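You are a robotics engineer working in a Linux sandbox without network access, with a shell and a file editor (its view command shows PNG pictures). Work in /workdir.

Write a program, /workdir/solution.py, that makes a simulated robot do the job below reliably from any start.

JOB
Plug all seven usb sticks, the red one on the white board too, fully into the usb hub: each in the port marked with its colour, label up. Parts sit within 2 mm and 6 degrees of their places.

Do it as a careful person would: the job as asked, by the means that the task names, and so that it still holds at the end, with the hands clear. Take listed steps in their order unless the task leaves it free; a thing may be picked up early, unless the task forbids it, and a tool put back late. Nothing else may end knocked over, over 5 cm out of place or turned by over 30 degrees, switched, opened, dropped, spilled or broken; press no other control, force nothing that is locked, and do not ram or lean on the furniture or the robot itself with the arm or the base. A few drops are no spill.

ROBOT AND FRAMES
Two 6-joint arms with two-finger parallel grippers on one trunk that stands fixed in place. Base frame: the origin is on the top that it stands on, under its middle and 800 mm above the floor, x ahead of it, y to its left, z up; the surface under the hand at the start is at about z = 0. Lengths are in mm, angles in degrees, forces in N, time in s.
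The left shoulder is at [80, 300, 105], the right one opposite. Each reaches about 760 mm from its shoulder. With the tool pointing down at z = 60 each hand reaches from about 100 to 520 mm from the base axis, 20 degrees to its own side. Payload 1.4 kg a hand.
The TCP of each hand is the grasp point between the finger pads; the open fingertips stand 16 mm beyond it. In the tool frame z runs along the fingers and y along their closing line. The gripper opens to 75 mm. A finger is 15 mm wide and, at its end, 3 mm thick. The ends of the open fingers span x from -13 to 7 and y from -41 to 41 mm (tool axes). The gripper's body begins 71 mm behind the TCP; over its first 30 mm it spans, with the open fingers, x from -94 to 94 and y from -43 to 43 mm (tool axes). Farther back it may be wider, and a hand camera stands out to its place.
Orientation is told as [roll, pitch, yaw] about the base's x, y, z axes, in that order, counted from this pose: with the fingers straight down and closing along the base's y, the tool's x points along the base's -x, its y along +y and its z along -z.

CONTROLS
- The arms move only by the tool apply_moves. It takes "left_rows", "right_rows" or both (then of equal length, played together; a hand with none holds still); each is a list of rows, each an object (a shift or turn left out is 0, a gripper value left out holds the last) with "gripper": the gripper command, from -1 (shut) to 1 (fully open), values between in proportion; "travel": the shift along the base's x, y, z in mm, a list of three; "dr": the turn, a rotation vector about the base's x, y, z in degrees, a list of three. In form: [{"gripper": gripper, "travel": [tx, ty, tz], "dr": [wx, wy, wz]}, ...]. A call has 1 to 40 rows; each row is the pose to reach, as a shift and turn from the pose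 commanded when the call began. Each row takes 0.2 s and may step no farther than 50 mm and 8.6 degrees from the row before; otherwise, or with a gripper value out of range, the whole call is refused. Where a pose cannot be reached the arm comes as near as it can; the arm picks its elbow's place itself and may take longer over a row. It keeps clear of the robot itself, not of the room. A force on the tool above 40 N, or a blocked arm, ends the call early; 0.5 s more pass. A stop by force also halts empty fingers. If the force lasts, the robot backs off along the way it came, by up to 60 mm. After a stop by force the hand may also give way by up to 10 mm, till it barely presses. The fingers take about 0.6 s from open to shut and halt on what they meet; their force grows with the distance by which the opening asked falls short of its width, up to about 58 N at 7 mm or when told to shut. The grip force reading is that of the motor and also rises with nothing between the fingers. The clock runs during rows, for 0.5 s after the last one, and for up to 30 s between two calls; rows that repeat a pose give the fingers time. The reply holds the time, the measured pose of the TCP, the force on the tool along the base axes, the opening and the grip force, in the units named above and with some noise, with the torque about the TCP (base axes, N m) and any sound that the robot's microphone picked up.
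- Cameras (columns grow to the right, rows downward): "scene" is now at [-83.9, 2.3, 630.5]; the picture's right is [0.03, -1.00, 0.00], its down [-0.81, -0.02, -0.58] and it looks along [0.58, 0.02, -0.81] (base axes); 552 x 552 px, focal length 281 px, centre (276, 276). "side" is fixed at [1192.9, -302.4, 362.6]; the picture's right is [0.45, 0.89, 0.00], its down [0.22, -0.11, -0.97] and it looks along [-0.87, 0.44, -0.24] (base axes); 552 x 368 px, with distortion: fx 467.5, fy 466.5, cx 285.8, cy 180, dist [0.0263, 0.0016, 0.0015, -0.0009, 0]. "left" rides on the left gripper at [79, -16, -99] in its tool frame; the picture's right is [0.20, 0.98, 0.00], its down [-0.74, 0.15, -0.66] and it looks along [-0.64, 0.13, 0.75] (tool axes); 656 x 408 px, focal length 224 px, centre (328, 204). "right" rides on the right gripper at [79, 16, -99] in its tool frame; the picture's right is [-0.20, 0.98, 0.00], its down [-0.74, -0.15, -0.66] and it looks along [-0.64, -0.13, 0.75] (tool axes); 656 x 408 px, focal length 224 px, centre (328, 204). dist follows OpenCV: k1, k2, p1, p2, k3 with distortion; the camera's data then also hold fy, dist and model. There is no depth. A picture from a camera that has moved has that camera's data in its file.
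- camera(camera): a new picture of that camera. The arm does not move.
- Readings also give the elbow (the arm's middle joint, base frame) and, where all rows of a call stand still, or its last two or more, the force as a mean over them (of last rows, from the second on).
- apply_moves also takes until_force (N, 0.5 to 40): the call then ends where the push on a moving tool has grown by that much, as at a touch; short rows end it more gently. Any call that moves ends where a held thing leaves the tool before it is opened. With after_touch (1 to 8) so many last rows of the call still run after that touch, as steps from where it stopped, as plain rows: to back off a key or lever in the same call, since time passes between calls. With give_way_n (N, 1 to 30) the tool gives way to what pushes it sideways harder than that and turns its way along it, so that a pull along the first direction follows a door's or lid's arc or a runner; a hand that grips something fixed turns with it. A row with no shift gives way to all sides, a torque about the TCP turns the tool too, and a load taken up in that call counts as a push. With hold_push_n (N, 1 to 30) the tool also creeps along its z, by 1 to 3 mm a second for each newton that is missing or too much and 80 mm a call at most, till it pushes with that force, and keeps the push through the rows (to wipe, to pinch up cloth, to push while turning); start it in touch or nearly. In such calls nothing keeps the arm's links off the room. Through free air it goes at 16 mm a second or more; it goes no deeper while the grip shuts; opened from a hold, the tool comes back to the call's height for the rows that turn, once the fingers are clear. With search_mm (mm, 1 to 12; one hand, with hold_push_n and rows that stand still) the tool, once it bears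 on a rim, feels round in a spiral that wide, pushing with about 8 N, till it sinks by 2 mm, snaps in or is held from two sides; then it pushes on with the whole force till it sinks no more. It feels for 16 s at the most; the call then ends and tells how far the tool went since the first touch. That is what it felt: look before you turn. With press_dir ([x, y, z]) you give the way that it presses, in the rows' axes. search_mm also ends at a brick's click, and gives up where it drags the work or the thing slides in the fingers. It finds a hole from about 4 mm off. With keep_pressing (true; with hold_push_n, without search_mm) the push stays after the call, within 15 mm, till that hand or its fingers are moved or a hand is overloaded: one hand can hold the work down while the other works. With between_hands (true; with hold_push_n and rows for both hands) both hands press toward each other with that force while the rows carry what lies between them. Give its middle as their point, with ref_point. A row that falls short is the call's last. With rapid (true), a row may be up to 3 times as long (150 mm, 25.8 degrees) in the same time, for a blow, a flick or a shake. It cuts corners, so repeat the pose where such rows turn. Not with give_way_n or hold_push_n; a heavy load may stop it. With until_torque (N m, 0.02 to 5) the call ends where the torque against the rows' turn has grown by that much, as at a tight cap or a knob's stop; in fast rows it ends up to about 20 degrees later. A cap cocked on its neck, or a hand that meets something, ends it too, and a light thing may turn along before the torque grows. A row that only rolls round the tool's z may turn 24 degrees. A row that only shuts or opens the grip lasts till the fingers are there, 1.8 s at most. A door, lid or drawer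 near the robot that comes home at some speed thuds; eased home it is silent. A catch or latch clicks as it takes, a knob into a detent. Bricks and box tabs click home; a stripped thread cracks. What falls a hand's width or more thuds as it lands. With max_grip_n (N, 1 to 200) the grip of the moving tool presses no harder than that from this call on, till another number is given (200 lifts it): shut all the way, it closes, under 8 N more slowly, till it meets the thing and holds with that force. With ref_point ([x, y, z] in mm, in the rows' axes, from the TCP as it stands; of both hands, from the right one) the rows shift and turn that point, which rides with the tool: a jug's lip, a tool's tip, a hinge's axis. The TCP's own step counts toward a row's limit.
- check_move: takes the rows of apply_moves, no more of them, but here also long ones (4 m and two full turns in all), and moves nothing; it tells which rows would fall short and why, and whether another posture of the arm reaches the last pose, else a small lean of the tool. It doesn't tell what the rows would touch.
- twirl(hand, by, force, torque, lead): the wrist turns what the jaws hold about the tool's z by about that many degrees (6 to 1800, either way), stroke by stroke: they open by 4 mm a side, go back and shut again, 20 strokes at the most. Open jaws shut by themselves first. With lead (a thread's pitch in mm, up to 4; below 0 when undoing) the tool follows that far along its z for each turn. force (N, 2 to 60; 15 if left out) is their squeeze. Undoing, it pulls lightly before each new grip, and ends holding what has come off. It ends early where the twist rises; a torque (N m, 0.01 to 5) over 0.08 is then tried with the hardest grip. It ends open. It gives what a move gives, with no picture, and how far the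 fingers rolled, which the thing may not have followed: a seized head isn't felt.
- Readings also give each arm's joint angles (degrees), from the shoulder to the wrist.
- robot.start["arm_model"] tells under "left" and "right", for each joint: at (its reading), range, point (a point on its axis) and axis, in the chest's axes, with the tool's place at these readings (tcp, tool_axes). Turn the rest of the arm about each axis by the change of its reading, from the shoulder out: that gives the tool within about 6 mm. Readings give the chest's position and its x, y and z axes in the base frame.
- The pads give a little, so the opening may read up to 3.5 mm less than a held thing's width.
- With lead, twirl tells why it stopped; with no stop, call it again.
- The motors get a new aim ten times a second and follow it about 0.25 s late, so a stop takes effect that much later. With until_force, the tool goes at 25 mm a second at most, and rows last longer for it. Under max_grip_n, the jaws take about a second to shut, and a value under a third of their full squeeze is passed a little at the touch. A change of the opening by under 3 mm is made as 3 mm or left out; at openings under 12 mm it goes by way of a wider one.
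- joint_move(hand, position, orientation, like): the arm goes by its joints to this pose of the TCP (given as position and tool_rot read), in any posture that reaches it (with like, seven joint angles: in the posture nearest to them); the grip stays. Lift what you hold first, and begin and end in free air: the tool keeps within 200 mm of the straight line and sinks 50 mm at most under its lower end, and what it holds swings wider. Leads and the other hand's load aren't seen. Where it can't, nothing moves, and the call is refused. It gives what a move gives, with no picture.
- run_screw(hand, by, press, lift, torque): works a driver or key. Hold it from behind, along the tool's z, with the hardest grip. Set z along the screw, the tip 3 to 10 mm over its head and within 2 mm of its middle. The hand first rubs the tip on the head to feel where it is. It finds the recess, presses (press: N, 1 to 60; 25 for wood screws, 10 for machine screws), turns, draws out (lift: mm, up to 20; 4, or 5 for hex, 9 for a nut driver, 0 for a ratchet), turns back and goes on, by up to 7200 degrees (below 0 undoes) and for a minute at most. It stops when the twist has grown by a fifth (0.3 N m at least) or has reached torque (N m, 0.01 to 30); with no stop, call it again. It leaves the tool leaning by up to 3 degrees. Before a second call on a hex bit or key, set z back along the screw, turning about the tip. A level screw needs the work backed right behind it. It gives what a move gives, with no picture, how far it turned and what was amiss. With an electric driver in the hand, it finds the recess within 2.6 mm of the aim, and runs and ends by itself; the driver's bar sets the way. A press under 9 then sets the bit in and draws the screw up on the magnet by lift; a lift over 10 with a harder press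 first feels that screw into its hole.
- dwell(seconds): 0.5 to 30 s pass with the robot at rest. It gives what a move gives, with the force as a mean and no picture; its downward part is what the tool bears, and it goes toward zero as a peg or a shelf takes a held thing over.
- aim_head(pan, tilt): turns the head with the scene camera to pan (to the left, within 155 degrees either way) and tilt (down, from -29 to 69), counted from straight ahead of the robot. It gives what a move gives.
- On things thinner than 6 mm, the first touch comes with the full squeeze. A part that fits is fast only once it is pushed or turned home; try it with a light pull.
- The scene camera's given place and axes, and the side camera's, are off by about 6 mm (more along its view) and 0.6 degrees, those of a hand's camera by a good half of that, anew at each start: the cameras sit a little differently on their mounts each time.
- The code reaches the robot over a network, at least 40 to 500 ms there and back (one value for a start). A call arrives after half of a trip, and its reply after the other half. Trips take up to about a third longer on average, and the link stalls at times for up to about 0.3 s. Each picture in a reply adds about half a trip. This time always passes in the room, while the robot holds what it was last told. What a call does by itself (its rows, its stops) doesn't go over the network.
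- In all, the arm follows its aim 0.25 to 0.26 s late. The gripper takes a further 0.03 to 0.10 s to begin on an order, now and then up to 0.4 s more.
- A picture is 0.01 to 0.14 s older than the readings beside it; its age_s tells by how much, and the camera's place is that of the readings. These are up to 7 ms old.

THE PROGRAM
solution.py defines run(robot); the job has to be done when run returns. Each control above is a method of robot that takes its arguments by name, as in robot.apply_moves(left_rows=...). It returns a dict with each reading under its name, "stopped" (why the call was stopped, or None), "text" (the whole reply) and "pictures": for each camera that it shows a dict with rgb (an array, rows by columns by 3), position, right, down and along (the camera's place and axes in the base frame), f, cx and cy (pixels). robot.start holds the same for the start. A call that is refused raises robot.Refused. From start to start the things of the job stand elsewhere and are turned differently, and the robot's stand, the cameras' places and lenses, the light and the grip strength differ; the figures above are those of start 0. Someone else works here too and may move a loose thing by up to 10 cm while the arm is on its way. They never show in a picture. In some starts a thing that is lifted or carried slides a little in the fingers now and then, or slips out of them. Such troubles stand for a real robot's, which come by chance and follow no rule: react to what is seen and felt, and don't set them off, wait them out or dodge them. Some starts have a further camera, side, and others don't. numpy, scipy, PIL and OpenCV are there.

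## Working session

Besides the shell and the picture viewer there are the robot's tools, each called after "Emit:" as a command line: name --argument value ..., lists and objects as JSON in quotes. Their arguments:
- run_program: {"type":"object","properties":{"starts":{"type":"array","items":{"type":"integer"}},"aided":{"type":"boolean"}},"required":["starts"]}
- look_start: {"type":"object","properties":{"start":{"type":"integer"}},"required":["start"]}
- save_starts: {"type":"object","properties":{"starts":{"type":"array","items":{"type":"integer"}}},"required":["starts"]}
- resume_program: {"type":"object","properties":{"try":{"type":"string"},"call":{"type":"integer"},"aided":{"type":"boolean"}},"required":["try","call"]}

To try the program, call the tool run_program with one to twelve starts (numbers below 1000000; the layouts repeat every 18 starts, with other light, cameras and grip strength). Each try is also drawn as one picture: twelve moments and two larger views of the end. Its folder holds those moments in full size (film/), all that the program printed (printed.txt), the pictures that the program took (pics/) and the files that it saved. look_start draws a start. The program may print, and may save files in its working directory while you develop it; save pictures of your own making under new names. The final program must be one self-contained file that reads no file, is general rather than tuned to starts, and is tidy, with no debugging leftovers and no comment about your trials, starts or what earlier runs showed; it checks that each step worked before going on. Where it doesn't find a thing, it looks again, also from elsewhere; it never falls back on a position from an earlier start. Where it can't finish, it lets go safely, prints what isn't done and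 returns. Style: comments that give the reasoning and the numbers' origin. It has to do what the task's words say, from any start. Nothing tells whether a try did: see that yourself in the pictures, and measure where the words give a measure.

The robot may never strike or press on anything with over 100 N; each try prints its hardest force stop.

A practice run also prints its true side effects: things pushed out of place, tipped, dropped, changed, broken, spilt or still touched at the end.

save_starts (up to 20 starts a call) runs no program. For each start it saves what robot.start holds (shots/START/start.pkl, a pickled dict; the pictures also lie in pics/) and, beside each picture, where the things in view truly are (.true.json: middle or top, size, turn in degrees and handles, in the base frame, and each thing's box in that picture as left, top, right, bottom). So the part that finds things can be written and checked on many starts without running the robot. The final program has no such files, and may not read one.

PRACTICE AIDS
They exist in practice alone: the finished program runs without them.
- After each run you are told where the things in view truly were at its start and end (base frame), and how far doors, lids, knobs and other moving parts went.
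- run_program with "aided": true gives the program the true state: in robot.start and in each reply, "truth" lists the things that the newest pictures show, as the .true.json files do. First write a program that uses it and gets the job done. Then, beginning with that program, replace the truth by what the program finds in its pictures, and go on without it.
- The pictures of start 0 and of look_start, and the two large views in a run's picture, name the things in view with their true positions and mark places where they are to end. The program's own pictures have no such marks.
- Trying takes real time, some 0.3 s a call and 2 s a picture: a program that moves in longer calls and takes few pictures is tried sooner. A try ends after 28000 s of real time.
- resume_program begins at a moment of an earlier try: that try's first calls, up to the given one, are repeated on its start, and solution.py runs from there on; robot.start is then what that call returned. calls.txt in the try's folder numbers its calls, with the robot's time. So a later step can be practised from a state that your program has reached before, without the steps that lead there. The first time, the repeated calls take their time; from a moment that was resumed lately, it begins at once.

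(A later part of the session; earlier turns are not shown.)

Emit:
run_program --starts '[199,218,212,217,175,193,191,183,184,189]' --aided true

```text
start 199: the program ran to its end; ended at 880 s after 470 calls; force stops 0; side effects: none; picture: runs/030_start199/film.png
truly, at the start (base frame, mm): usb stick middle [605.0, 405.0, 17.0], turned -91.0 degrees; usb stick middle [387.0, 324.0, 4.0], turned 91.0 degrees; usb stick middle [257.0, -89.0, 4.0], turned 80.0 degrees; usb stick middle [313.0, -28.0, 4.0], turned 69.0 degrees; usb stick middle [277.0, -186.0, 4.0], turned -177.0 degrees; usb stick middle [411.0, 19.0, 4.0], turned -180.0 degrees; usb stick middle [367.0, -160.0, 4.0], turned 84.0 degrees; camera target plate middle [456.0, 332.0, 14.0], turned -93.0 degrees; bench scale middle [375.0, -350.0, 9.0], turned -90.0 degrees; crimp pin middle [354.0, 344.0, 3.0], turned -59.0 degrees; copier power key middle [540.0, -316.0, 46.0], slid to -0.0 (shut 0.0, open 2.0); copier copy key middle [540.0, -360.0, 46.0], slid to -0.0 (shut 0.0, open 2.0); dowel pin middle [366.0, 141.0, 29.0], turned -90.0 degrees; bench scale tare button middle [289.0, -405.0, 19.0], slid to -0.0 (shut 0.0, open 2.0); copier check key middle [540.0, -400.0, 46.0], slid to -0.0 (shut 0.0, open 2.0); dowel pin middle [314.0, 141.0, 29.0], turned -90.0 degrees
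truly, at the end (base frame, mm): usb stick middle [167.0, 288.0, 4.0], turned 150.0 degrees; usb stick middle [387.0, 324.0, 4.0], turned 91.0 degrees; usb stick middle [257.0, -89.0, 4.0], turned 80.0 degrees; usb stick middle [313.0, -28.0, 4.0], turned 69.0 degrees; usb stick middle [277.0, -186.0, 4.0], turned -177.0 degrees; usb stick middle [411.0, 19.0, 4.0], turned -180.0 degrees; usb stick middle [367.0, -160.0, 4.0], turned 84.0 degrees; bench scale middle [375.0, -350.0, 9.0], turned -90.0 degrees; bench scale tare button middle [289.0, -405.0, 19.0], slid to -0.0 (shut 0.0, open 2.0); crimp pin middle [354.0, 344.0, 3.0], turned -59.0 degrees; camera target plate middle [456.0, 332.0, 14.0], turned -93.0 degrees; copier check key middle [540.0, -400.0, 46.0], slid to -0.0 (shut 0.0, open 2.0); steel parts dish middle [340.0, -540.0, 21.0], turned -90.0 degrees; copier erase key middle [540.0, -440.0, 46.0], slid to -0.0 (shut 0.0, open 2.0); red test lead middle [345.0, 544.0, 3.0]; copier copy key middle [540.0, -360.0, 46.0], slid to -0.0 (shut 0.0, open 2.0)
truly, parts that move: copier power key slides from 0 (shut) to 2 (open) mm: -0 at the start, -0 to -0 on the way, -0 at the end; copier copy key slides from 0 (shut) to 2 (open) mm: -0 at the start, -0 to -0 on the way, -0 at the end; bench scale tare button slides from 0 (shut) to 2 (open) mm: -0 at the start, -0 to -0 on the way, -0 at the end; copier check key slides from 0 (shut) to 2 (open) mm: -0 at the start, -0 to -0 on the way, -0 at the end; copier erase key slides from 0 (shut) to 2 (open) mm: -0 at the start, -0 to -0 on the way, -0 at the end; pendant reverse key slides from 0 (shut) to 2 (open) mm: -0 at the start, -0 to -0 on the way, -0 at the end
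95 !! red left (0, 0, -31, -1) red DROP
102 !! lost red there is no way to take it to its port
130 !! lost red there is no way to take it to its port
Not plugged in: red, white, green, orange, black, yellow, blue
{}
real 2074 cpu 363 sim 880 loud 11

start 218: the program ran to its end; ended at 625 s after 494 calls; force stops 0; side effects: none; picture: runs/030_start218/film.png
truly, at the start (base frame, mm): usb stick middle [621.0, 393.0, 17.0], turned -89.0 degrees; usb stick middle [317.0, 23.0, 4.0], turned -10.0 degrees; usb stick middle [81.0, -123.0, 4.0], turned 73.0 degrees; usb stick middle [159.0, -11.0, 4.0], turned 115.0 degrees; usb stick middle [137.0, -240.0, 4.0], turned 170.0 degrees; usb stick middle [420.0, -91.0, 4.0], turned 120.0 degrees; usb stick middle [424.0, 24.0, 4.0], turned -175.0 degrees; bench scale middle [375.0, -350.0, 9.0], turned -90.0 degrees; camera target plate middle [474.0, 314.0, 14.0], turned -91.0 degrees; crimp pin middle [354.0, 344.0, 3.0], turned -59.0 degrees; copier power key middle [540.0, -316.0, 46.0], slid to -0.0 (shut 0.0, open 2.0); copier copy key middle [540.0, -360.0, 46.0], slid to -0.0 (shut 0.0, open 2.0); dowel pin middle [366.0, 141.0, 29.0], turned -90.0 degrees; bench scale tare button middle [289.0, -405.0, 19.0], slid to -0.0 (shut 0.0, open 2.0); dowel pin middle [314.0, 141.0, 29.0], turned -90.0 degrees; pin stand middle [340.0, 115.0, 9.0], turned -90.0 degrees
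truly, at the end (base frame, mm): usb stick middle [193.0, 318.0, 23.0], turned 180.0 degrees; usb stick middle [317.0, 23.0, 4.0], turned -10.0 degrees; usb stick middle [81.0, -123.0, 4.0], turned 73.0 degrees; usb stick middle [159.0, -11.0, 4.0], turned 115.0 degrees; usb stick middle [137.0, -240.0, 4.0], turned 170.0 degrees; usb stick middle [420.0, -91.0, 4.0], turned 120.0 degrees; usb stick middle [424.0, 24.0, 4.0], turned -175.0 degrees; bench scale middle [375.0, -350.0, 9.0], turned -90.0 degrees; bench scale tare button middle [289.0, -405.0, 19.0], slid to -0.0 (shut 0.0, open 2.0); crimp pin middle [354.0, 344.0, 3.0], turned -59.0 degrees; copier check key middle [540.0, -400.0, 46.0], slid to -0.0 (shut 0.0, open 2.0); red test lead middle [345.0, 544.0, 3.0]; copier copy key middle [540.0, -360.0, 46.0], slid to -0.0 (shut 0.0, open 2.0); copier erase key middle [540.0, -440.0, 46.0], slid to -0.0 (shut 0.0, open 2.0); steel parts dish middle [340.0, -540.0, 21.0], turned -90.0 degrees; camera target plate middle [474.0, 314.0, 14.0], turned -91.0 degrees
truly, parts that move: copier power key slides from 0 (shut) to 2 (open) mm: -0 at the start, -0 to -0 on the way, -0 at the end; copier copy key slides from 0 (shut) to 2 (open) mm: -0 at the start, -0 to -0 on the way, -0 at the end; bench scale tare button slides from 0 (shut) to 2 (open) mm: -0 at the start, -0 to -0 on the way, -0 at the end; copier check key slides from 0 (shut) to 2 (open) mm: -0 at the start, -0 to -0 on the way, -0 at the end; copier erase key slides from 0 (shut) to 2 (open) mm: -0 at the start, -0 to -0 on the way, -0 at the end; pendant reverse key slides from 0 (shut) to 2 (open) mm: -0 at the start, -0 to -0 on the way, -0 at the end; pendant minus key slides from 0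 (shut) to 2 (open) mm: -0 at the start, -0 to -0 on the way, -0 at the end
97 !! red left (0, 6, -33.5, -1) red DROP
Not plugged in: white, green, orange, black, yellow, blue
{'re': 12.6}
real 1253 cpu 173 sim 625 loud 1

start 212: the program ran to its end; ended at 670 s after 423 calls; force stops 0; side effects: none; picture: runs/030_start212/film.png
truly, at the start (base frame, mm): usb stick middle [647.0, 389.0, 17.0], turned -91.0 degrees; usb stick middle [181.0, -177.0, 4.0], turned 43.0 degrees; usb stick middle [433.0, -155.0, 4.0], turned -98.0 degrees; usb stick middle [171.0, -86.0, 4.0], turned 70.0 degrees; usb stick middle [386.0, 258.0, 4.0], turned 25.0 degrees; usb stick middle [430.0, -12.0, 4.0], turned -19.0 degrees; usb stick middle [322.0, -92.0, 4.0], turned -123.0 degrees; bench scale middle [375.0, -350.0, 9.0], turned -90.0 degrees; crimp pin middle [354.0, 344.0, 3.0], turned -59.0 degrees; camera target plate middle [498.0, 316.0, 14.0], turned -93.0 degrees; copier power key middle [540.0, -316.0, 46.0], slid to -0.0 (shut 0.0, open 2.0); copier copy key middle [540.0, -360.0, 46.0], slid to -0.0 (shut 0.0, open 2.0); dowel pin middle [366.0, 141.0, 29.0], turned -90.0 degrees; bench scale tare button middle [289.0, -405.0, 19.0], slid to -0.0 (shut 0.0, open 2.0); dowel pin middle [314.0, 141.0, 29.0], turned -90.0 degrees; pin stand middle [340.0, 115.0, 9.0], turned -90.0 degrees
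truly, at the end (base frame, mm): usb stick middle [193.0, 319.0, 23.0], turned 179.0 degrees; usb stick middle [181.0, -177.0, 4.0], turned 43.0 degrees; usb stick middle [433.0, -155.0, 4.0], turned -98.0 degrees; usb stick middle [171.0, -86.0, 4.0], turned 70.0 degrees; usb stick middle [386.0, 258.0, 4.0], turned 25.0 degrees; usb stick middle [430.0, -12.0, 4.0], turned -19.0 degrees; usb stick middle [322.0, -92.0, 4.0], turned -123.0 degrees; bench scale middle [375.0, -350.0, 9.0], turned -90.0 degrees; bench scale tare button middle [289.0, -405.0, 19.0], slid to -0.0 (shut 0.0, open 2.0); copier check key middle [540.0, -400.0, 46.0], slid to -0.0 (shut 0.0, open 2.0); red test lead middle [345.0, 544.0, 3.0]; copier erase key middle [540.0, -440.0, 46.0], slid to -0.0 (shut 0.0, open 2.0); copier copy key middle [540.0, -360.0, 46.0], slid to -0.0 (shut 0.0, open 2.0); steel parts dish middle [340.0, -540.0, 21.0], turned -90.0 degrees; copier power key middle [540.0, -316.0, 46.0], slid to -0.0 (shut 0.0, open 2.0); camera target plate middle [498.0, 316.0, 14.0], turned -93.0 degrees
truly, parts that move: copier power key slides from 0 (shut) to 2 (open) mm: -0 at the start, -0 to -0 on the way, -0 at the end; copier copy key slides from 0 (shut) to 2 (open) mm: -0 at the start, -0 to -0 on the way, -0 at the end; bench scale tare button slides from 0 (shut) to 2 (open) mm: -0 at the start, -0 to -0 on the way, -0 at the end; copier check key slides from 0 (shut) to 2 (open) mm: -0 at the start, -0 to -0 on the way, -0 at the end; copier erase key slides from 0 (shut) to 2 (open) mm: -0 at the start, -0 to -0 on the way, -0 at the end; pendant reverse key slides from 0 (shut) to 2 (open) mm: -0 at the start, -0 to -0 on the way, -0 at the end; pendant minus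 key slides from 0 (shut) to 2 (open) mm: -0 at the start, -0 to -0 on the way, -0 at the end; pendant run key slides from 0 (shut) to 2 (open) mm: -0 at the start, -0 to -0 on the way, -0 at the end
100 !! red left (0, 3, -33.5, -1) red DROP
178 red in 10.3 left
182 red in 10.1 left
Not plugged in: white, green, orange, black, yellow, blue
{'re': 12.2}
real 1363 cpu 185 sim 670 loud 3

start 217: the program ran to its end; ended at 720 s after 402 calls; force stops 0; side effects: none; picture: runs/030_start217/film.png
truly, at the start (base frame, mm): usb stick middle [605.0, 405.0, 17.0], turned -91.0 degrees; usb stick middle [387.0, 324.0, 4.0], turned 91.0 degrees; usb stick middle [257.0, -89.0, 4.0], turned 80.0 degrees; usb stick middle [313.0, -28.0, 4.0], turned 69.0 degrees; usb stick middle [277.0, -186.0, 4.0], turned -177.0 degrees; usb stick middle [411.0, 19.0, 4.0], turned -180.0 degrees; usb stick middle [367.0, -160.0, 4.0], turned 84.0 degrees; camera target plate middle [456.0, 332.0, 14.0], turned -93.0 degrees; bench scale middle [375.0, -350.0, 9.0], turned -90.0 degrees; crimp pin middle [354.0, 344.0, 3.0], turned -59.0 degrees; copier power key middle [540.0, -316.0, 46.0], slid to -0.0 (shut 0.0, open 2.0); copier copy key middle [540.0, -360.0, 46.0], slid to -0.0 (shut 0.0, open 2.0); dowel pin middle [366.0, 141.0, 29.0], turned -90.0 degrees; bench scale tare button middle [289.0, -405.0, 19.0], slid to -0.0 (shut 0.0, open 2.0); copier check key middle [540.0, -400.0, 46.0], slid to -0.0 (shut 0.0, open 2.0); dowel pin middle [314.0, 141.0, 29.0], turned -90.0 degrees
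truly, at the end (base frame, mm): usb stick middle [81.0, 341.0, 4.0], turned -62.0 degrees; usb stick middle [387.0, 324.0, 4.0], turned 91.0 degrees; usb stick middle [257.0, -89.0, 4.0], turned 80.0 degrees; usb stick middle [313.0, -28.0, 4.0], turned 69.0 degrees; usb stick middle [277.0, -186.0, 4.0], turned -177.0 degrees; usb stick middle [411.0, 19.0, 4.0], turned -180.0 degrees; usb stick middle [367.0, -160.0, 4.0], turned 84.0 degrees; bench scale middle [375.0, -350.0, 9.0], turned -90.0 degrees; bench scale tare button middle [289.0, -405.0, 19.0], slid to -0.0 (shut 0.0, open 2.0); crimp pin middle [354.0, 344.0, 3.0], turned -59.0 degrees; camera target plate middle [456.0, 332.0, 14.0], turned -93.0 degrees; copier check key middle [540.0, -400.0, 46.0], slid to -0.0 (shut 0.0, open 2.0); copier erase key middle [540.0, -440.0, 46.0], slid to -0.0 (shut 0.0, open 2.0); steel parts dish middle [340.0, -540.0, 21.0], turned -90.0 degrees; copier copy key middle [540.0, -360.0, 46.0], slid to -0.0 (shut 0.0, open 2.0); red test lead middle [345.0, 544.0, 3.0]
truly, parts that move: copier power key slides from 0 (shut) to 2 (open) mm: -0 at the start, -0 to -0 on the way, -0 at the end; copier copy key slides from 0 (shut) to 2 (open) mm: -0 at the start, -0 to -0 on the way, -0 at the end; bench scale tare button slides from 0 (shut) to 2 (open) mm: -0 at the start, -0 to -0 on the way, -0 at the end; copier check key slides from 0 (shut) to 2 (open) mm: -0 at the start, -0 to -0 on the way, -0 at the end; copier erase key slides from 0 (shut) to 2 (open) mm: -0 at the start, -0 to -0 on the way, -0 at the end; pendant reverse key slides from 0 (shut) to 2 (open) mm: -0 at the start, -0 to -0 on the way, -0 at the end
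98 !! red left (0, 0, -33.5, -1) red DROP
101 !! lost red there is no way to take it to its port
129 !! lost red there is no way to take it to its port
Not plugged in: red, white, green, orange, black, yellow, blue
{}
real 1982 cpu 436 sim 720 loud 11

start 175: the program ran to its end; ended at 1120 s after 526 calls; force stops 0; side effects: none; picture: runs/030_start175/film.png
truly, at the start (base frame, mm): usb stick middle [550.0, 373.0, 17.0], turned -86.0 degrees; usb stick middle [338.0, 163.0, 4.0], turned -177.0 degrees; usb stick middle [380.0, -285.0, 4.0], turned 152.0 degrees; usb stick middle [336.0, -161.0, 4.0], turned -124.0 degrees; usb stick middle [102.0, -62.0, 4.0], turned 90.0 degrees; usb stick middle [309.0, -80.0, 4.0], turned 68.0 degrees; usb stick middle [71.0, -163.0, 4.0], turned 158.0 degrees; camera target plate middle [408.0, 287.0, 14.0], turned -88.0 degrees; copier power key middle [490.0, -416.0, 46.0], slid to -0.0 (shut 0.0, open 2.0); copier copy key middle [490.0, -460.0, 46.0], slid to -0.0 (shut 0.0, open 2.0); bench scale middle [325.0, -450.0, 9.0], turned -90.0 degrees; red test lead middle [295.0, 444.0, 3.0]; white plastic board middle [539.0, 429.0, 6.0], turned -87.0 degrees; copier check key middle [490.0, -500.0, 46.0], slid to -0.0 (shut 0.0, open 2.0); pendant reverse key middle [540.0, 117.0, 26.0], slid to -0.0 (shut 0.0, open 2.0); stick copier middle [530.0, -480.0, 23.0], turned -90.0 degrees
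truly, at the end (base frame, mm): usb stick middle [143.0, 217.0, 23.0], turned -178.0 degrees; usb stick middle [191.0, 35.0, 50.0], turned 90.0 degrees; usb stick middle [380.0, -285.0, 4.0], turned 152.0 degrees; usb stick middle [336.0, -161.0, 4.0], turned -124.0 degrees; usb stick middle [102.0, -62.0, 4.0], turned 90.0 degrees; usb stick middle [309.0, -80.0, 4.0], turned 68.0 degrees; usb stick middle [71.0, -163.0, 4.0], turned 158.0 degrees; copier power key middle [490.0, -416.0, 46.0], slid to -0.0 (shut 0.0, open 2.0); bench scale middle [325.0, -450.0, 9.0], turned -90.0 degrees; copier copy key middle [490.0, -460.0, 46.0], slid to -0.0 (shut 0.0, open 2.0); red test lead middle [295.0, 444.0, 3.0]; copier check key middle [490.0, -500.0, 46.0], slid to -0.0 (shut 0.0, open 2.0); camera target plate middle [408.0, 287.0, 14.0], turned -88.0 degrees; copier erase key middle [490.0, -540.0, 46.0], slid to -0.0 (shut 0.0, open 2.0); stick copier middle [530.0, -480.0, 23.0], turned -90.0 degrees; bench scale tare button middle [239.0, -505.0, 19.0], slid to -0.0 (shut 0.0, open 2.0)
truly, parts that move: copier power key slides from 0 (shut) to 2 (open) mm: -0 at the start, -0 to -0 on the way, -0 at the end; copier copy key slides from 0 (shut) to 2 (open) mm: -0 at the start, -0 to -0 on the way, -0 at the end; copier check key slides from 0 (shut) to 2 (open) mm: -0 at the start, -0 to -0 on the way, -0 at the end; pendant reverse key slides from 0 (shut) to 2 (open) mm: -0 at the start, -0 to -0 on the way, -0 at the end; bench scale tare button slides from 0 (shut) to 2 (open) mm: -0 at the start, -0 to -0 on the way, -0 at the end; copier erase key slides from 0 (shut) to 2 (open) mm: -0 at the start, -0 to -0 on the way, -0 at the end; emergency stop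 button slides from 0 (shut) to 5 (open) mm: 0 at the start, 0 to 0 on the way, 0 at the end; pendant run key slides from 0 (shut) to 2 (open) mm: -0 at the start, -0 to -0 on the way, -0 at the end
31    cal skipped right -70.0 there is no way for the arm
162 !! lost white it is not where it seemed to be
166 !! lost white it is not where it seemed to be
Not plugged in: white, green, orange, black, yellow, blue
{'re': 12.0}
real 2570 cpu 529 sim 1120 loud 11

start 193: the program ran to its end; ended at 1080 s after 547 calls; force stops 0; side effects: none; picture: runs/030_start193/film.png
truly, at the start (base frame, mm): usb stick middle [550.0, 373.0, 17.0], turned -86.0 degrees; usb stick middle [338.0, 163.0, 4.0], turned -177.0 degrees; usb stick middle [380.0, -285.0, 4.0], turned 152.0 degrees; usb stick middle [336.0, -161.0, 4.0], turned -124.0 degrees; usb stick middle [102.0, -62.0, 4.0], turned 90.0 degrees; usb stick middle [309.0, -80.0, 4.0], turned 68.0 degrees; usb stick middle [71.0, -163.0, 4.0], turned 158.0 degrees; camera target plate middle [408.0, 287.0, 14.0], turned -88.0 degrees; copier copy key middle [490.0, -460.0, 46.0], slid to -0.0 (shut 0.0, open 2.0); bench scale middle [325.0, -450.0, 9.0], turned -90.0 degrees; red test lead middle [295.0, 444.0, 3.0]; white plastic board middle [539.0, 429.0, 6.0], turned -87.0 degrees; copier check key middle [490.0, -500.0, 46.0], slid to -0.0 (shut 0.0, open 2.0); pendant reverse key middle [540.0, 117.0, 26.0], slid to -0.0 (shut 0.0, open 2.0); stick copier middle [530.0, -480.0, 23.0], turned -90.0 degrees; pendant power key middle [542.0, 93.0, 26.0], slid to -0.0 (shut 0.0, open 2.0)
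truly, at the end (base frame, mm): usb stick middle [143.0, 217.0, 23.0], turned -178.0 degrees; usb stick middle [180.0, 120.0, 50.0], turned 92.0 degrees; usb stick middle [380.0, -285.0, 4.0], turned 152.0 degrees; usb stick middle [336.0, -161.0, 4.0], turned -124.0 degrees; usb stick middle [102.0, -62.0, 4.0], turned 90.0 degrees; usb stick middle [309.0, -80.0, 4.0], turned 68.0 degrees; usb stick middle [71.0, -163.0, 4.0], turned 158.0 degrees; copier power key middle [490.0, -416.0, 46.0], slid to -0.0 (shut 0.0, open 2.0); bench scale middle [325.0, -450.0, 9.0], turned -90.0 degrees; copier copy key middle [490.0, -460.0, 46.0], slid to -0.0 (shut 0.0, open 2.0); red test lead middle [295.0, 444.0, 3.0]; copier check key middle [490.0, -500.0, 46.0], slid to -0.0 (shut 0.0, open 2.0); camera target plate middle [408.0, 287.0, 14.0], turned -88.0 degrees; copier erase key middle [490.0, -540.0, 46.0], slid to -0.0 (shut 0.0, open 2.0); stick copier middle [530.0, -480.0, 23.0], turned -90.0 degrees; bench scale tare button middle [239.0, -505.0, 19.0], slid to -0.0 (shut 0.0, open 2.0)
truly, parts that move: copier copy key slides from 0 (shut) to 2 (open) mm: -0 at the start, -0 to -0 on the way, -0 at the end; copier check key slides from 0 (shut) to 2 (open) mm: -0 at the start, -0 to -0 on the way, -0 at the end; pendant reverse key slides from 0 (shut) to 2 (open) mm: -0 at the start, -0 to -0 on the way, -0 at the end; pendant power key slides from 0 (shut) to 2 (open) mm: -0 at the start, -0 to -0 on the way, -0 at the end; copier power key slides from 0 (shut) to 2 (open) mm: -0 at the start, -0 to -0 on the way, -0 at the end; copier erase key slides from 0 (shut) to 2 (open) mm: -0 at the start, -0 to -0 on the way, -0 at the end; bench scale tare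 button slides from 0 (shut) to 2 (open) mm: -0 at the start, -0 to -0 on the way, -0 at the end; pendant plus key slides from 0 (shut) to 2 (open) mm: -0 at the start, -0 to -0 on the way, -0 at the end
31    cal skipped right -70.0 there is no way for the arm
159 !! lost white it is not where it seemed to be
163 !! lost white it is not where it seemed to be
Not plugged in: white, green, orange, black, yellow, blue
{'re': 12.4}
real 2655 cpu 576 sim 1080 loud 11

start 191: the program crashed; ended at 814 s after 451 calls; force stops 0; side effects: none; picture: runs/030_start191/film.png
truly, at the start (base frame, mm): usb stick middle [569.0, 303.0, 17.0], turned -81.0 degrees; usb stick middle [265.0, -77.0, 4.0], turned 22.0 degrees; usb stick middle [185.0, -237.0, 4.0], turned 66.0 degrees; usb stick middle [370.0, -109.0, 4.0], turned 85.0 degrees; usb stick middle [278.0, 125.0, 4.0], turned 9.0 degrees; usb stick middle [380.0, -308.0, 4.0], turned -14.0 degrees; usb stick middle [102.0, -119.0, 4.0], turned -144.0 degrees; camera target plate middle [436.0, 204.0, 14.0], turned -83.0 degrees; crimp pin middle [304.0, 244.0, 3.0], turned -59.0 degrees; copier power key middle [490.0, -416.0, 46.0], slid to -0.0 (shut 0.0, open 2.0); white plastic board middle [553.0, 358.0, 6.0], turned -82.0 degrees; bench scale middle [325.0, -450.0, 9.0], turned -90.0 degrees; copier copy key middle [490.0, -460.0, 46.0], slid to -0.0 (shut 0.0, open 2.0); red test lead middle [295.0, 444.0, 3.0]; copier check key middle [490.0, -500.0, 46.0], slid to -0.0 (shut 0.0, open 2.0); pendant reverse key middle [540.0, 117.0, 26.0], slid to -0.0 (shut 0.0, open 2.0)
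truly, at the end (base frame, mm): usb stick middle [143.0, 217.0, 23.0], turned -178.0 degrees; usb stick middle [180.0, 121.0, 50.0], turned 91.0 degrees; usb stick middle [185.0, -237.0, 4.0], turned 66.0 degrees; usb stick middle [370.0, -109.0, 4.0], turned 85.0 degrees; usb stick middle [278.0, 125.0, 4.0], turned 9.0 degrees; usb stick middle [380.0, -308.0, 4.0], turned -14.0 degrees; usb stick middle [102.0, -119.0, 4.0], turned -144.0 degrees; bench scale middle [325.0, -450.0, 9.0], turned -90.0 degrees; copier power key middle [490.0, -416.0, 46.0], slid to -0.0 (shut 0.0, open 2.0); red test lead middle [295.0, 444.0, 3.0]; copier copy key middle [490.0, -460.0, 46.0], slid to -0.0 (shut 0.0, open 2.0); copier check key middle [490.0, -500.0, 46.0], slid to -0.0 (shut 0.0, open 2.0); copier erase key middle [490.0, -540.0, 46.0], slid to -0.0 (shut 0.0, open 2.0); bench scale tare button middle [239.0, -505.0, 19.0], slid to -0.0 (shut 0.0, open 2.0); stick copier middle [530.0, -480.0, 23.0], turned -90.0 degrees; crimp pin middle [304.0, 244.0, 3.0], turned -59.0 degrees
truly, parts that move: copier power key slides from 0 (shut) to 2 (open) mm: -0 at the start, -0 to -0 on the way, -0 at the end; copier copy key slides from 0 (shut) to 2 (open) mm: -0 at the start, -0 to -0 on the way, -0 at the end; copier check key slides from 0 (shut) to 2 (open) mm: -0 at the start, -0 to -0 on the way, -0 at the end; pendant reverse key slides from 0 (shut) to 2 (open) mm: -0 at the start, -0 to -0 on the way, -0 at the end; bench scale tare button slides from 0 (shut) to 2 (open) mm: -0 at the start, -0 to -0 on the way, -0 at the end; copier erase key slides from 0 (shut) to 2 (open) mm: -0 at the start, -0 to -0 on the way, -0 at the end; pendant minus key slides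 from 0 (shut) to 2 (open) mm: -0 at the start, -0 to -0 on the way, -0 at the end; pendant run key slides from 0 (shut) to 2 (open) mm: -0 at the start, -0 to -0 on the way, -0 at the end
31    cal skipped right -70.0 there is no way for the arm
160 !! lost white there is no way to take it to its port
164 !! lost white it is not where it seemed to be
real 1951 cpu 345 sim 814 loud 7
Traceback (most recent call last):
  File "solution.py", line 2060, in run
    job.run()
    ~~~~~~~^^
  File "solution.py", line 2139, in _run
    for colour in todo: self.plug(colour)
                        ~~~~~~~~~^^^^^^^^
  File "solution.py", line 2028, in plug
    self.sticks[colour] = self.search(colour)
                          ~~~~~~~~~~~^^^^^^^^
  File "solution.py", line 1665, in search
    if not self.leads_for(colour):
           ~~~~~~~~~~~~~~^^^^^^^^
  File "solution.py", line 1640, in leads_for
    likes += find_sticks(low, kind, centre, 125)
             ~~~~~~~~~~~^^^^^^^^^^^^^^^^^^^^^^^^
  File "solution.py", line 766, in find_sticks
    found.append((score - 0.25 * (colour_of(view, T, kind) != kind), view.pose @ T))
                                  ~~~~~~~~~^^^^^^^^^^^^^^^
  File "solution.py", line 746, in colour_of
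    drawing = StickDrawing(T, view.rays(box), guess, 1.0)
                              ~~~~~~~~~^^^^^
  File "solution.py", line 229, in rays
    u, v = np.meshgrid(np.arange(box[0], box[2]), np.arange(box[1], box[3]))
                                 ~~~^^^
TypeError: 'NoneType' object is not subscriptable

start 183: the program ran to its end; ended at 1717 s after 952 calls; force stops 0; side effects: none; picture: runs/030_start183/film.png
truly, at the start (base frame, mm): usb stick middle [668.0, 342.0, 17.0], turned -96.0 degrees; usb stick middle [316.0, -120.0, 4.0], turned -136.0 degrees; usb stick middle [455.0, -117.0, 4.0], turned -48.0 degrees; usb stick middle [386.0, -219.0, 4.0], turned 21.0 degrees; usb stick middle [461.0, -26.0, 4.0], turned -71.0 degrees; usb stick middle [176.0, -145.0, 4.0], turned -39.0 degrees; usb stick middle [449.0, -251.0, 4.0], turned 74.0 degrees; crimp pin middle [404.0, 294.0, 3.0], turned -59.0 degrees; bench scale middle [425.0, -400.0, 9.0], turned -90.0 degrees; camera target plate middle [514.0, 281.0, 14.0], turned -98.0 degrees; bench scale tare button middle [339.0, -455.0, 19.0], slid to -0.0 (shut 0.0, open 2.0); copier power key middle [590.0, -366.0, 46.0], slid to -0.0 (shut 0.0, open 2.0); dowel pin middle [416.0, 91.0, 29.0], turned -90.0 degrees; dowel pin middle [364.0, 91.0, 29.0], turned -90.0 degrees; red test lead middle [395.0, 494.0, 3.0]; copier copy key middle [590.0, -410.0, 46.0], slid to -0.0 (shut 0.0, open 2.0)
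truly, at the end (base frame, mm): usb stick middle [668.0, 342.0, 17.0], turned -96.0 degrees; usb stick middle [290.0, -11.0, 56.0], turned -87.0 degrees; usb stick middle [271.0, 17.0, 50.0], turned -119.0 degrees; usb stick middle [386.0, -219.0, 4.0], turned 21.0 degrees; usb stick middle [243.0, 84.0, 23.0], turned -179.0 degrees; usb stick middle [176.0, -145.0, 4.0], turned -39.0 degrees; usb stick middle [449.0, -251.0, 4.0], turned 74.0 degrees; bench scale tare button middle [339.0, -455.0, 19.0], slid to -0.0 (shut 0.0, open 2.0); bench scale middle [425.0, -400.0, 9.0], turned -90.0 degrees; red test lead middle [395.0, 494.0, 3.0]; steel parts dish middle [390.0, -590.0, 21.0], turned -90.0 degrees; copier copy key middle [590.0, -410.0, 46.0], slid to -0.0 (shut 0.0, open 2.0); copier power key middle [590.0, -366.0, 46.0], slid to -0.0 (shut 0.0, open 2.0); copier check key middle [590.0, -450.0, 46.0], slid to -0.0 (shut 0.0, open 2.0); camera target plate middle [514.0, 281.0, 14.0], turned -98.0 degrees; copier erase key middle [590.0, -490.0, 46.0], slid to -0.0 (shut 0.0, open 2.0)
truly, parts that move: bench scale tare button slides from 0 (shut) to 2 (open) mm: -0 at the start, -0 to -0 on the way, -0 at the end; copier power key slides from 0 (shut) to 2 (open) mm: -0 at the start, -0 to -0 on the way, -0 at the end; copier copy key slides from 0 (shut) to 2 (open) mm: -0 at the start, -0 to -0 on the way, -0 at the end; copier check key slides from 0 (shut) to 2 (open) mm: -0 at the start, -0 to -0 on the way, -0 at the end; copier erase key slides from 0 (shut) to 2 (open) mm: -0 at the start, -0 to -0 on the way, -0 at the end; pendant reverse key slides from 0 (shut) to 2 (open) mm: -0 at the start, -0 to -0 on the way, -0 at the end; pendant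 power key slides from 0 (shut) to 2 (open) mm: -0 at the start, -0 to -0 on the way, -0 at the end; pendant stop key slides from 0 (shut) to 2 (open) mm: -0 at the start, -0 to -0 on the way, -0 at the end
102 !! lost white it is not where it seemed to be
109 !! lost white there is no way to take it to its port
113 !! lost white it is not where it seemed to be
Not plugged in: red, white, green, orange, yellow, blue
{'bl': 12.4}
real 3439 cpu 787 sim 1717 loud 23

start 184: the program ran to its end; ended at 2238 s after 1018 calls; force stops 0; side effects: none; picture: runs/030_start184/film.png
truly, at the start (base frame, mm): usb stick middle [635.0, 259.0, 17.0], turned -85.0 degrees; usb stick middle [436.0, -41.0, 4.0], turned -140.0 degrees; usb stick middle [356.0, -204.0, 4.0], turned -158.0 degrees; usb stick middle [318.0, -125.0, 4.0], turned -158.0 degrees; usb stick middle [291.0, -269.0, 4.0], turned 178.0 degrees; usb stick middle [206.0, -278.0, 4.0], turned -165.0 degrees; usb stick middle [432.0, -312.0, 4.0], turned -100.0 degrees; crimp pin middle [354.0, 194.0, 3.0], turned -59.0 degrees; red test lead middle [345.0, 394.0, 3.0]; camera target plate middle [495.0, 169.0, 14.0], turned -87.0 degrees; bench scale middle [375.0, -500.0, 9.0], turned -90.0 degrees; white plastic board middle [622.0, 314.0, 6.0], turned -86.0 degrees; dowel pin middle [366.0, -61.0, 29.0], turned -90.0 degrees; dowel pin middle [314.0, -61.0, 29.0], turned -90.0 degrees; copier copy key middle [540.0, -510.0, 46.0], slid to -0.0 (shut 0.0, open 2.0); pin stand middle [340.0, -35.0, 9.0], turned -90.0 degrees
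truly, at the end (base frame, mm): usb stick middle [635.0, 259.0, 17.0], turned -85.0 degrees; usb stick middle [241.0, -95.0, 56.0], turned -90.0 degrees; usb stick middle [231.0, -100.0, 56.0], turned -90.0 degrees; usb stick middle [318.0, -125.0, 4.0], turned -158.0 degrees; usb stick middle [236.0, -101.0, 70.0], turned -90.0 degrees; usb stick middle [206.0, -278.0, 4.0], turned -165.0 degrees; usb stick middle [432.0, -312.0, 4.0], turned -100.0 degrees; red test lead middle [345.0, 394.0, 3.0]; bench scale middle [375.0, -500.0, 9.0], turned -90.0 degrees; bench scale tare button middle [289.0, -555.0, 19.0], slid to -0.0 (shut 0.0, open 2.0); copier power key middle [540.0, -466.0, 46.0], slid to -0.0 (shut 0.0, open 2.0); copier copy key middle [540.0, -510.0, 46.0], slid to -0.0 (shut 0.0, open 2.0); crimp pin middle [354.0, 194.0, 3.0], turned -59.0 degrees; stick copier middle [580.0, -530.0, 23.0], turned -90.0 degrees; camera target plate middle [495.0, 169.0, 14.0], turned -87.0 degrees; white plastic board middle [622.0, 314.0, 6.0], turned -86.0 degrees
truly, parts that move: copier copy key slides from 0 (shut) to 2 (open) mm: -0 at the start, -0 to -0 on the way, -0 at the end; copier check key slides from 0 (shut) to 2 (open) mm: -0 at the start, -0 to -0 on the way, -0 at the end; copier power key slides from 0 (shut) to 2 (open) mm: -0 at the start, -0 to -0 on the way, -0 at the end; copier erase key slides from 0 (shut) to 2 (open) mm: -0 at the start, -0 to -0 on the way, -0 at the end; bench scale tare button slides from 0 (shut) to 2 (open) mm: -0 at the start, -0 to -0 on the way, -0 at the end; pendant power key slides from 0 (shut) to 2 (open) mm: -0 at the start, -0 to -0 on the way, -0 at the end; pendant reverse key slides from 0 (shut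) to 2 (open) mm: -0 at the start, -0 to -0 on the way, -0 at the end; pendant stop key slides from 0 (shut) to 2 (open) mm: -0 at the start, -0 to -0 on the way, -0 at the end
104 !! lost white it is not where it seemed to be
109 !! lost white it is not where it seemed to be
117 !! lost white it is not where it seemed to be
Not plugged in: red, white, green, orange, black, yellow, blue
{}
real 4227 cpu 1169 sim 2237 loud 32

start 189: the program ran to its end; ended at 2648 s after 1174 calls; force stops 0; side effects: none; picture: runs/030_start189/film.png
truly, at the start (base frame, mm): usb stick middle [671.0, 261.0, 17.0], turned -92.0 degrees; usb stick middle [374.0, -325.0, 4.0], turned -139.0 degrees; usb stick middle [475.0, -131.0, 4.0], turned -93.0 degrees; usb stick middle [154.0, -137.0, 4.0], turned -42.0 degrees; usb stick middle [347.0, -150.0, 4.0], turned -113.0 degrees; usb stick middle [405.0, -203.0, 4.0], turned 105.0 degrees; usb stick middle [166.0, -224.0, 4.0], turned 47.0 degrees; crimp pin middle [404.0, 194.0, 3.0], turned -59.0 degrees; red test lead middle [395.0, 394.0, 3.0]; camera target plate middle [522.0, 190.0, 14.0], turned -94.0 degrees; bench scale middle [425.0, -500.0, 9.0], turned -90.0 degrees; dowel pin middle [416.0, -61.0, 29.0], turned -90.0 degrees; dowel pin middle [364.0, -61.0, 29.0], turned -90.0 degrees; pin stand middle [390.0, -35.0, 9.0], turned -90.0 degrees; bench scale tare button middle [339.0, -555.0, 19.0], slid to -0.0 (shut 0.0, open 2.0); white plastic board middle [666.0, 318.0, 6.0], turned -93.0 degrees
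truly, at the end (base frame, mm): usb stick middle [671.0, 261.0, 17.0], turned -92.0 degrees; usb stick middle [284.0, -44.0, 59.0], turned -121.0 degrees; usb stick middle [183.0, -177.0, 10.0], turned 65.0 degrees; usb stick middle [119.0, -132.0, 4.0], turned -95.0 degrees; usb stick middle [284.0, -44.0, 50.0], turned -119.0 degrees; usb stick middle [405.0, -203.0, 4.0], turned 105.0 degrees; usb stick middle [166.0, -225.0, 4.0], turned 46.0 degrees; red test lead middle [395.0, 394.0, 3.0]; bench scale middle [425.0, -500.0, 9.0], turned -90.0 degrees; bench scale tare button middle [339.0, -555.0, 19.0], slid to -0.0 (shut 0.0, open 2.0); crimp pin middle [465.0, 596.0, 3.0], turned 68.0 degrees; copier power key middle [590.0, -466.0, 46.0], slid to -0.0 (shut 0.0, open 2.0); crimp pin middle [404.0, 194.0, 3.0], turned -59.0 degrees; copier copy key middle [590.0, -510.0, 46.0], slid to -0.0 (shut 0.0, open 2.0); camera target plate middle [522.0, 190.0, 14.0], turned -94.0 degrees; steel parts dish middle [390.0, -690.0, 21.0], turned -90.0 degrees
truly, parts that move: bench scale tare button slides from 0 (shut) to 2 (open) mm: -0 at the start, -0 to -0 on the way, -0 at the end; copier copy key slides from 0 (shut) to 2 (open) mm: -0 at the start, -0 to -0 on the way, -0 at the end; copier power key slides from 0 (shut) to 2 (open) mm: -0 at the start, -0 to -0 on the way, -0 at the end; copier check key slides from 0 (shut) to 2 (open) mm: -0 at the start, -0 to -0 on the way, -0 at the end; copier erase key slides from 0 (shut) to 2 (open) mm: -0 at the start, -0 to -0 on the way, -0 at the end; pendant reverse key slides from 0 (shut) to 2 (open) mm: -0 at the start, -0 to -0 on the way, -0 at the end; pendant power key slides from 0 (shut) to 2 (open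) mm: -0 at the start, -0 to -0 on the way, -0 at the end; pendant stop key slides from 0 (shut) to 2 (open) mm: -0 at the start, -0 to -0 on the way, -0 at the end
62 !! lost white it is not where it seemed to be
104 !! lost white it is not where it seemed to be
111 !! lost white it is not where it seemed to be
Not plugged in: red, white, green, orange, black, yellow, blue
{}
real 4651 cpu 1194 sim 2633 loud 31
```

```bash
cd /workdir; ls; ls dev; wc -l dev/p*.py; cat dev/mk.sh
```

```text
dev
montage.py
pics
runs
shots
solution.py
start0
e20.py
e21.py
e23.py
e30.py
e31.py
e32.py
ed.py
geo.py
h.py
hub0.py
hub1.py
kin0.py
lib.py
mk.sh
mont.py
n.sh
old
ov.py
p0.py
p1.py
p2.py
p3.py
p4.py
p5.py
p6.py
rec.py
t_stickgeo.py
t_stickgeo2.py
v1
v2
v3
v4
v5
    42 dev/p0.py
   154 dev/p1.py
   311 dev/p2.py
   260 dev/p3.py
   388 dev/p4.py
   339 dev/p5.py
   577 dev/p6.py
  2071 total
#!/bin/sh
# dev build: mk.sh [extra.py]
cd /workdir; cat dev/p[0-9].py dev/rec.py $1 > solution.py; python3 -c "import solution"
```

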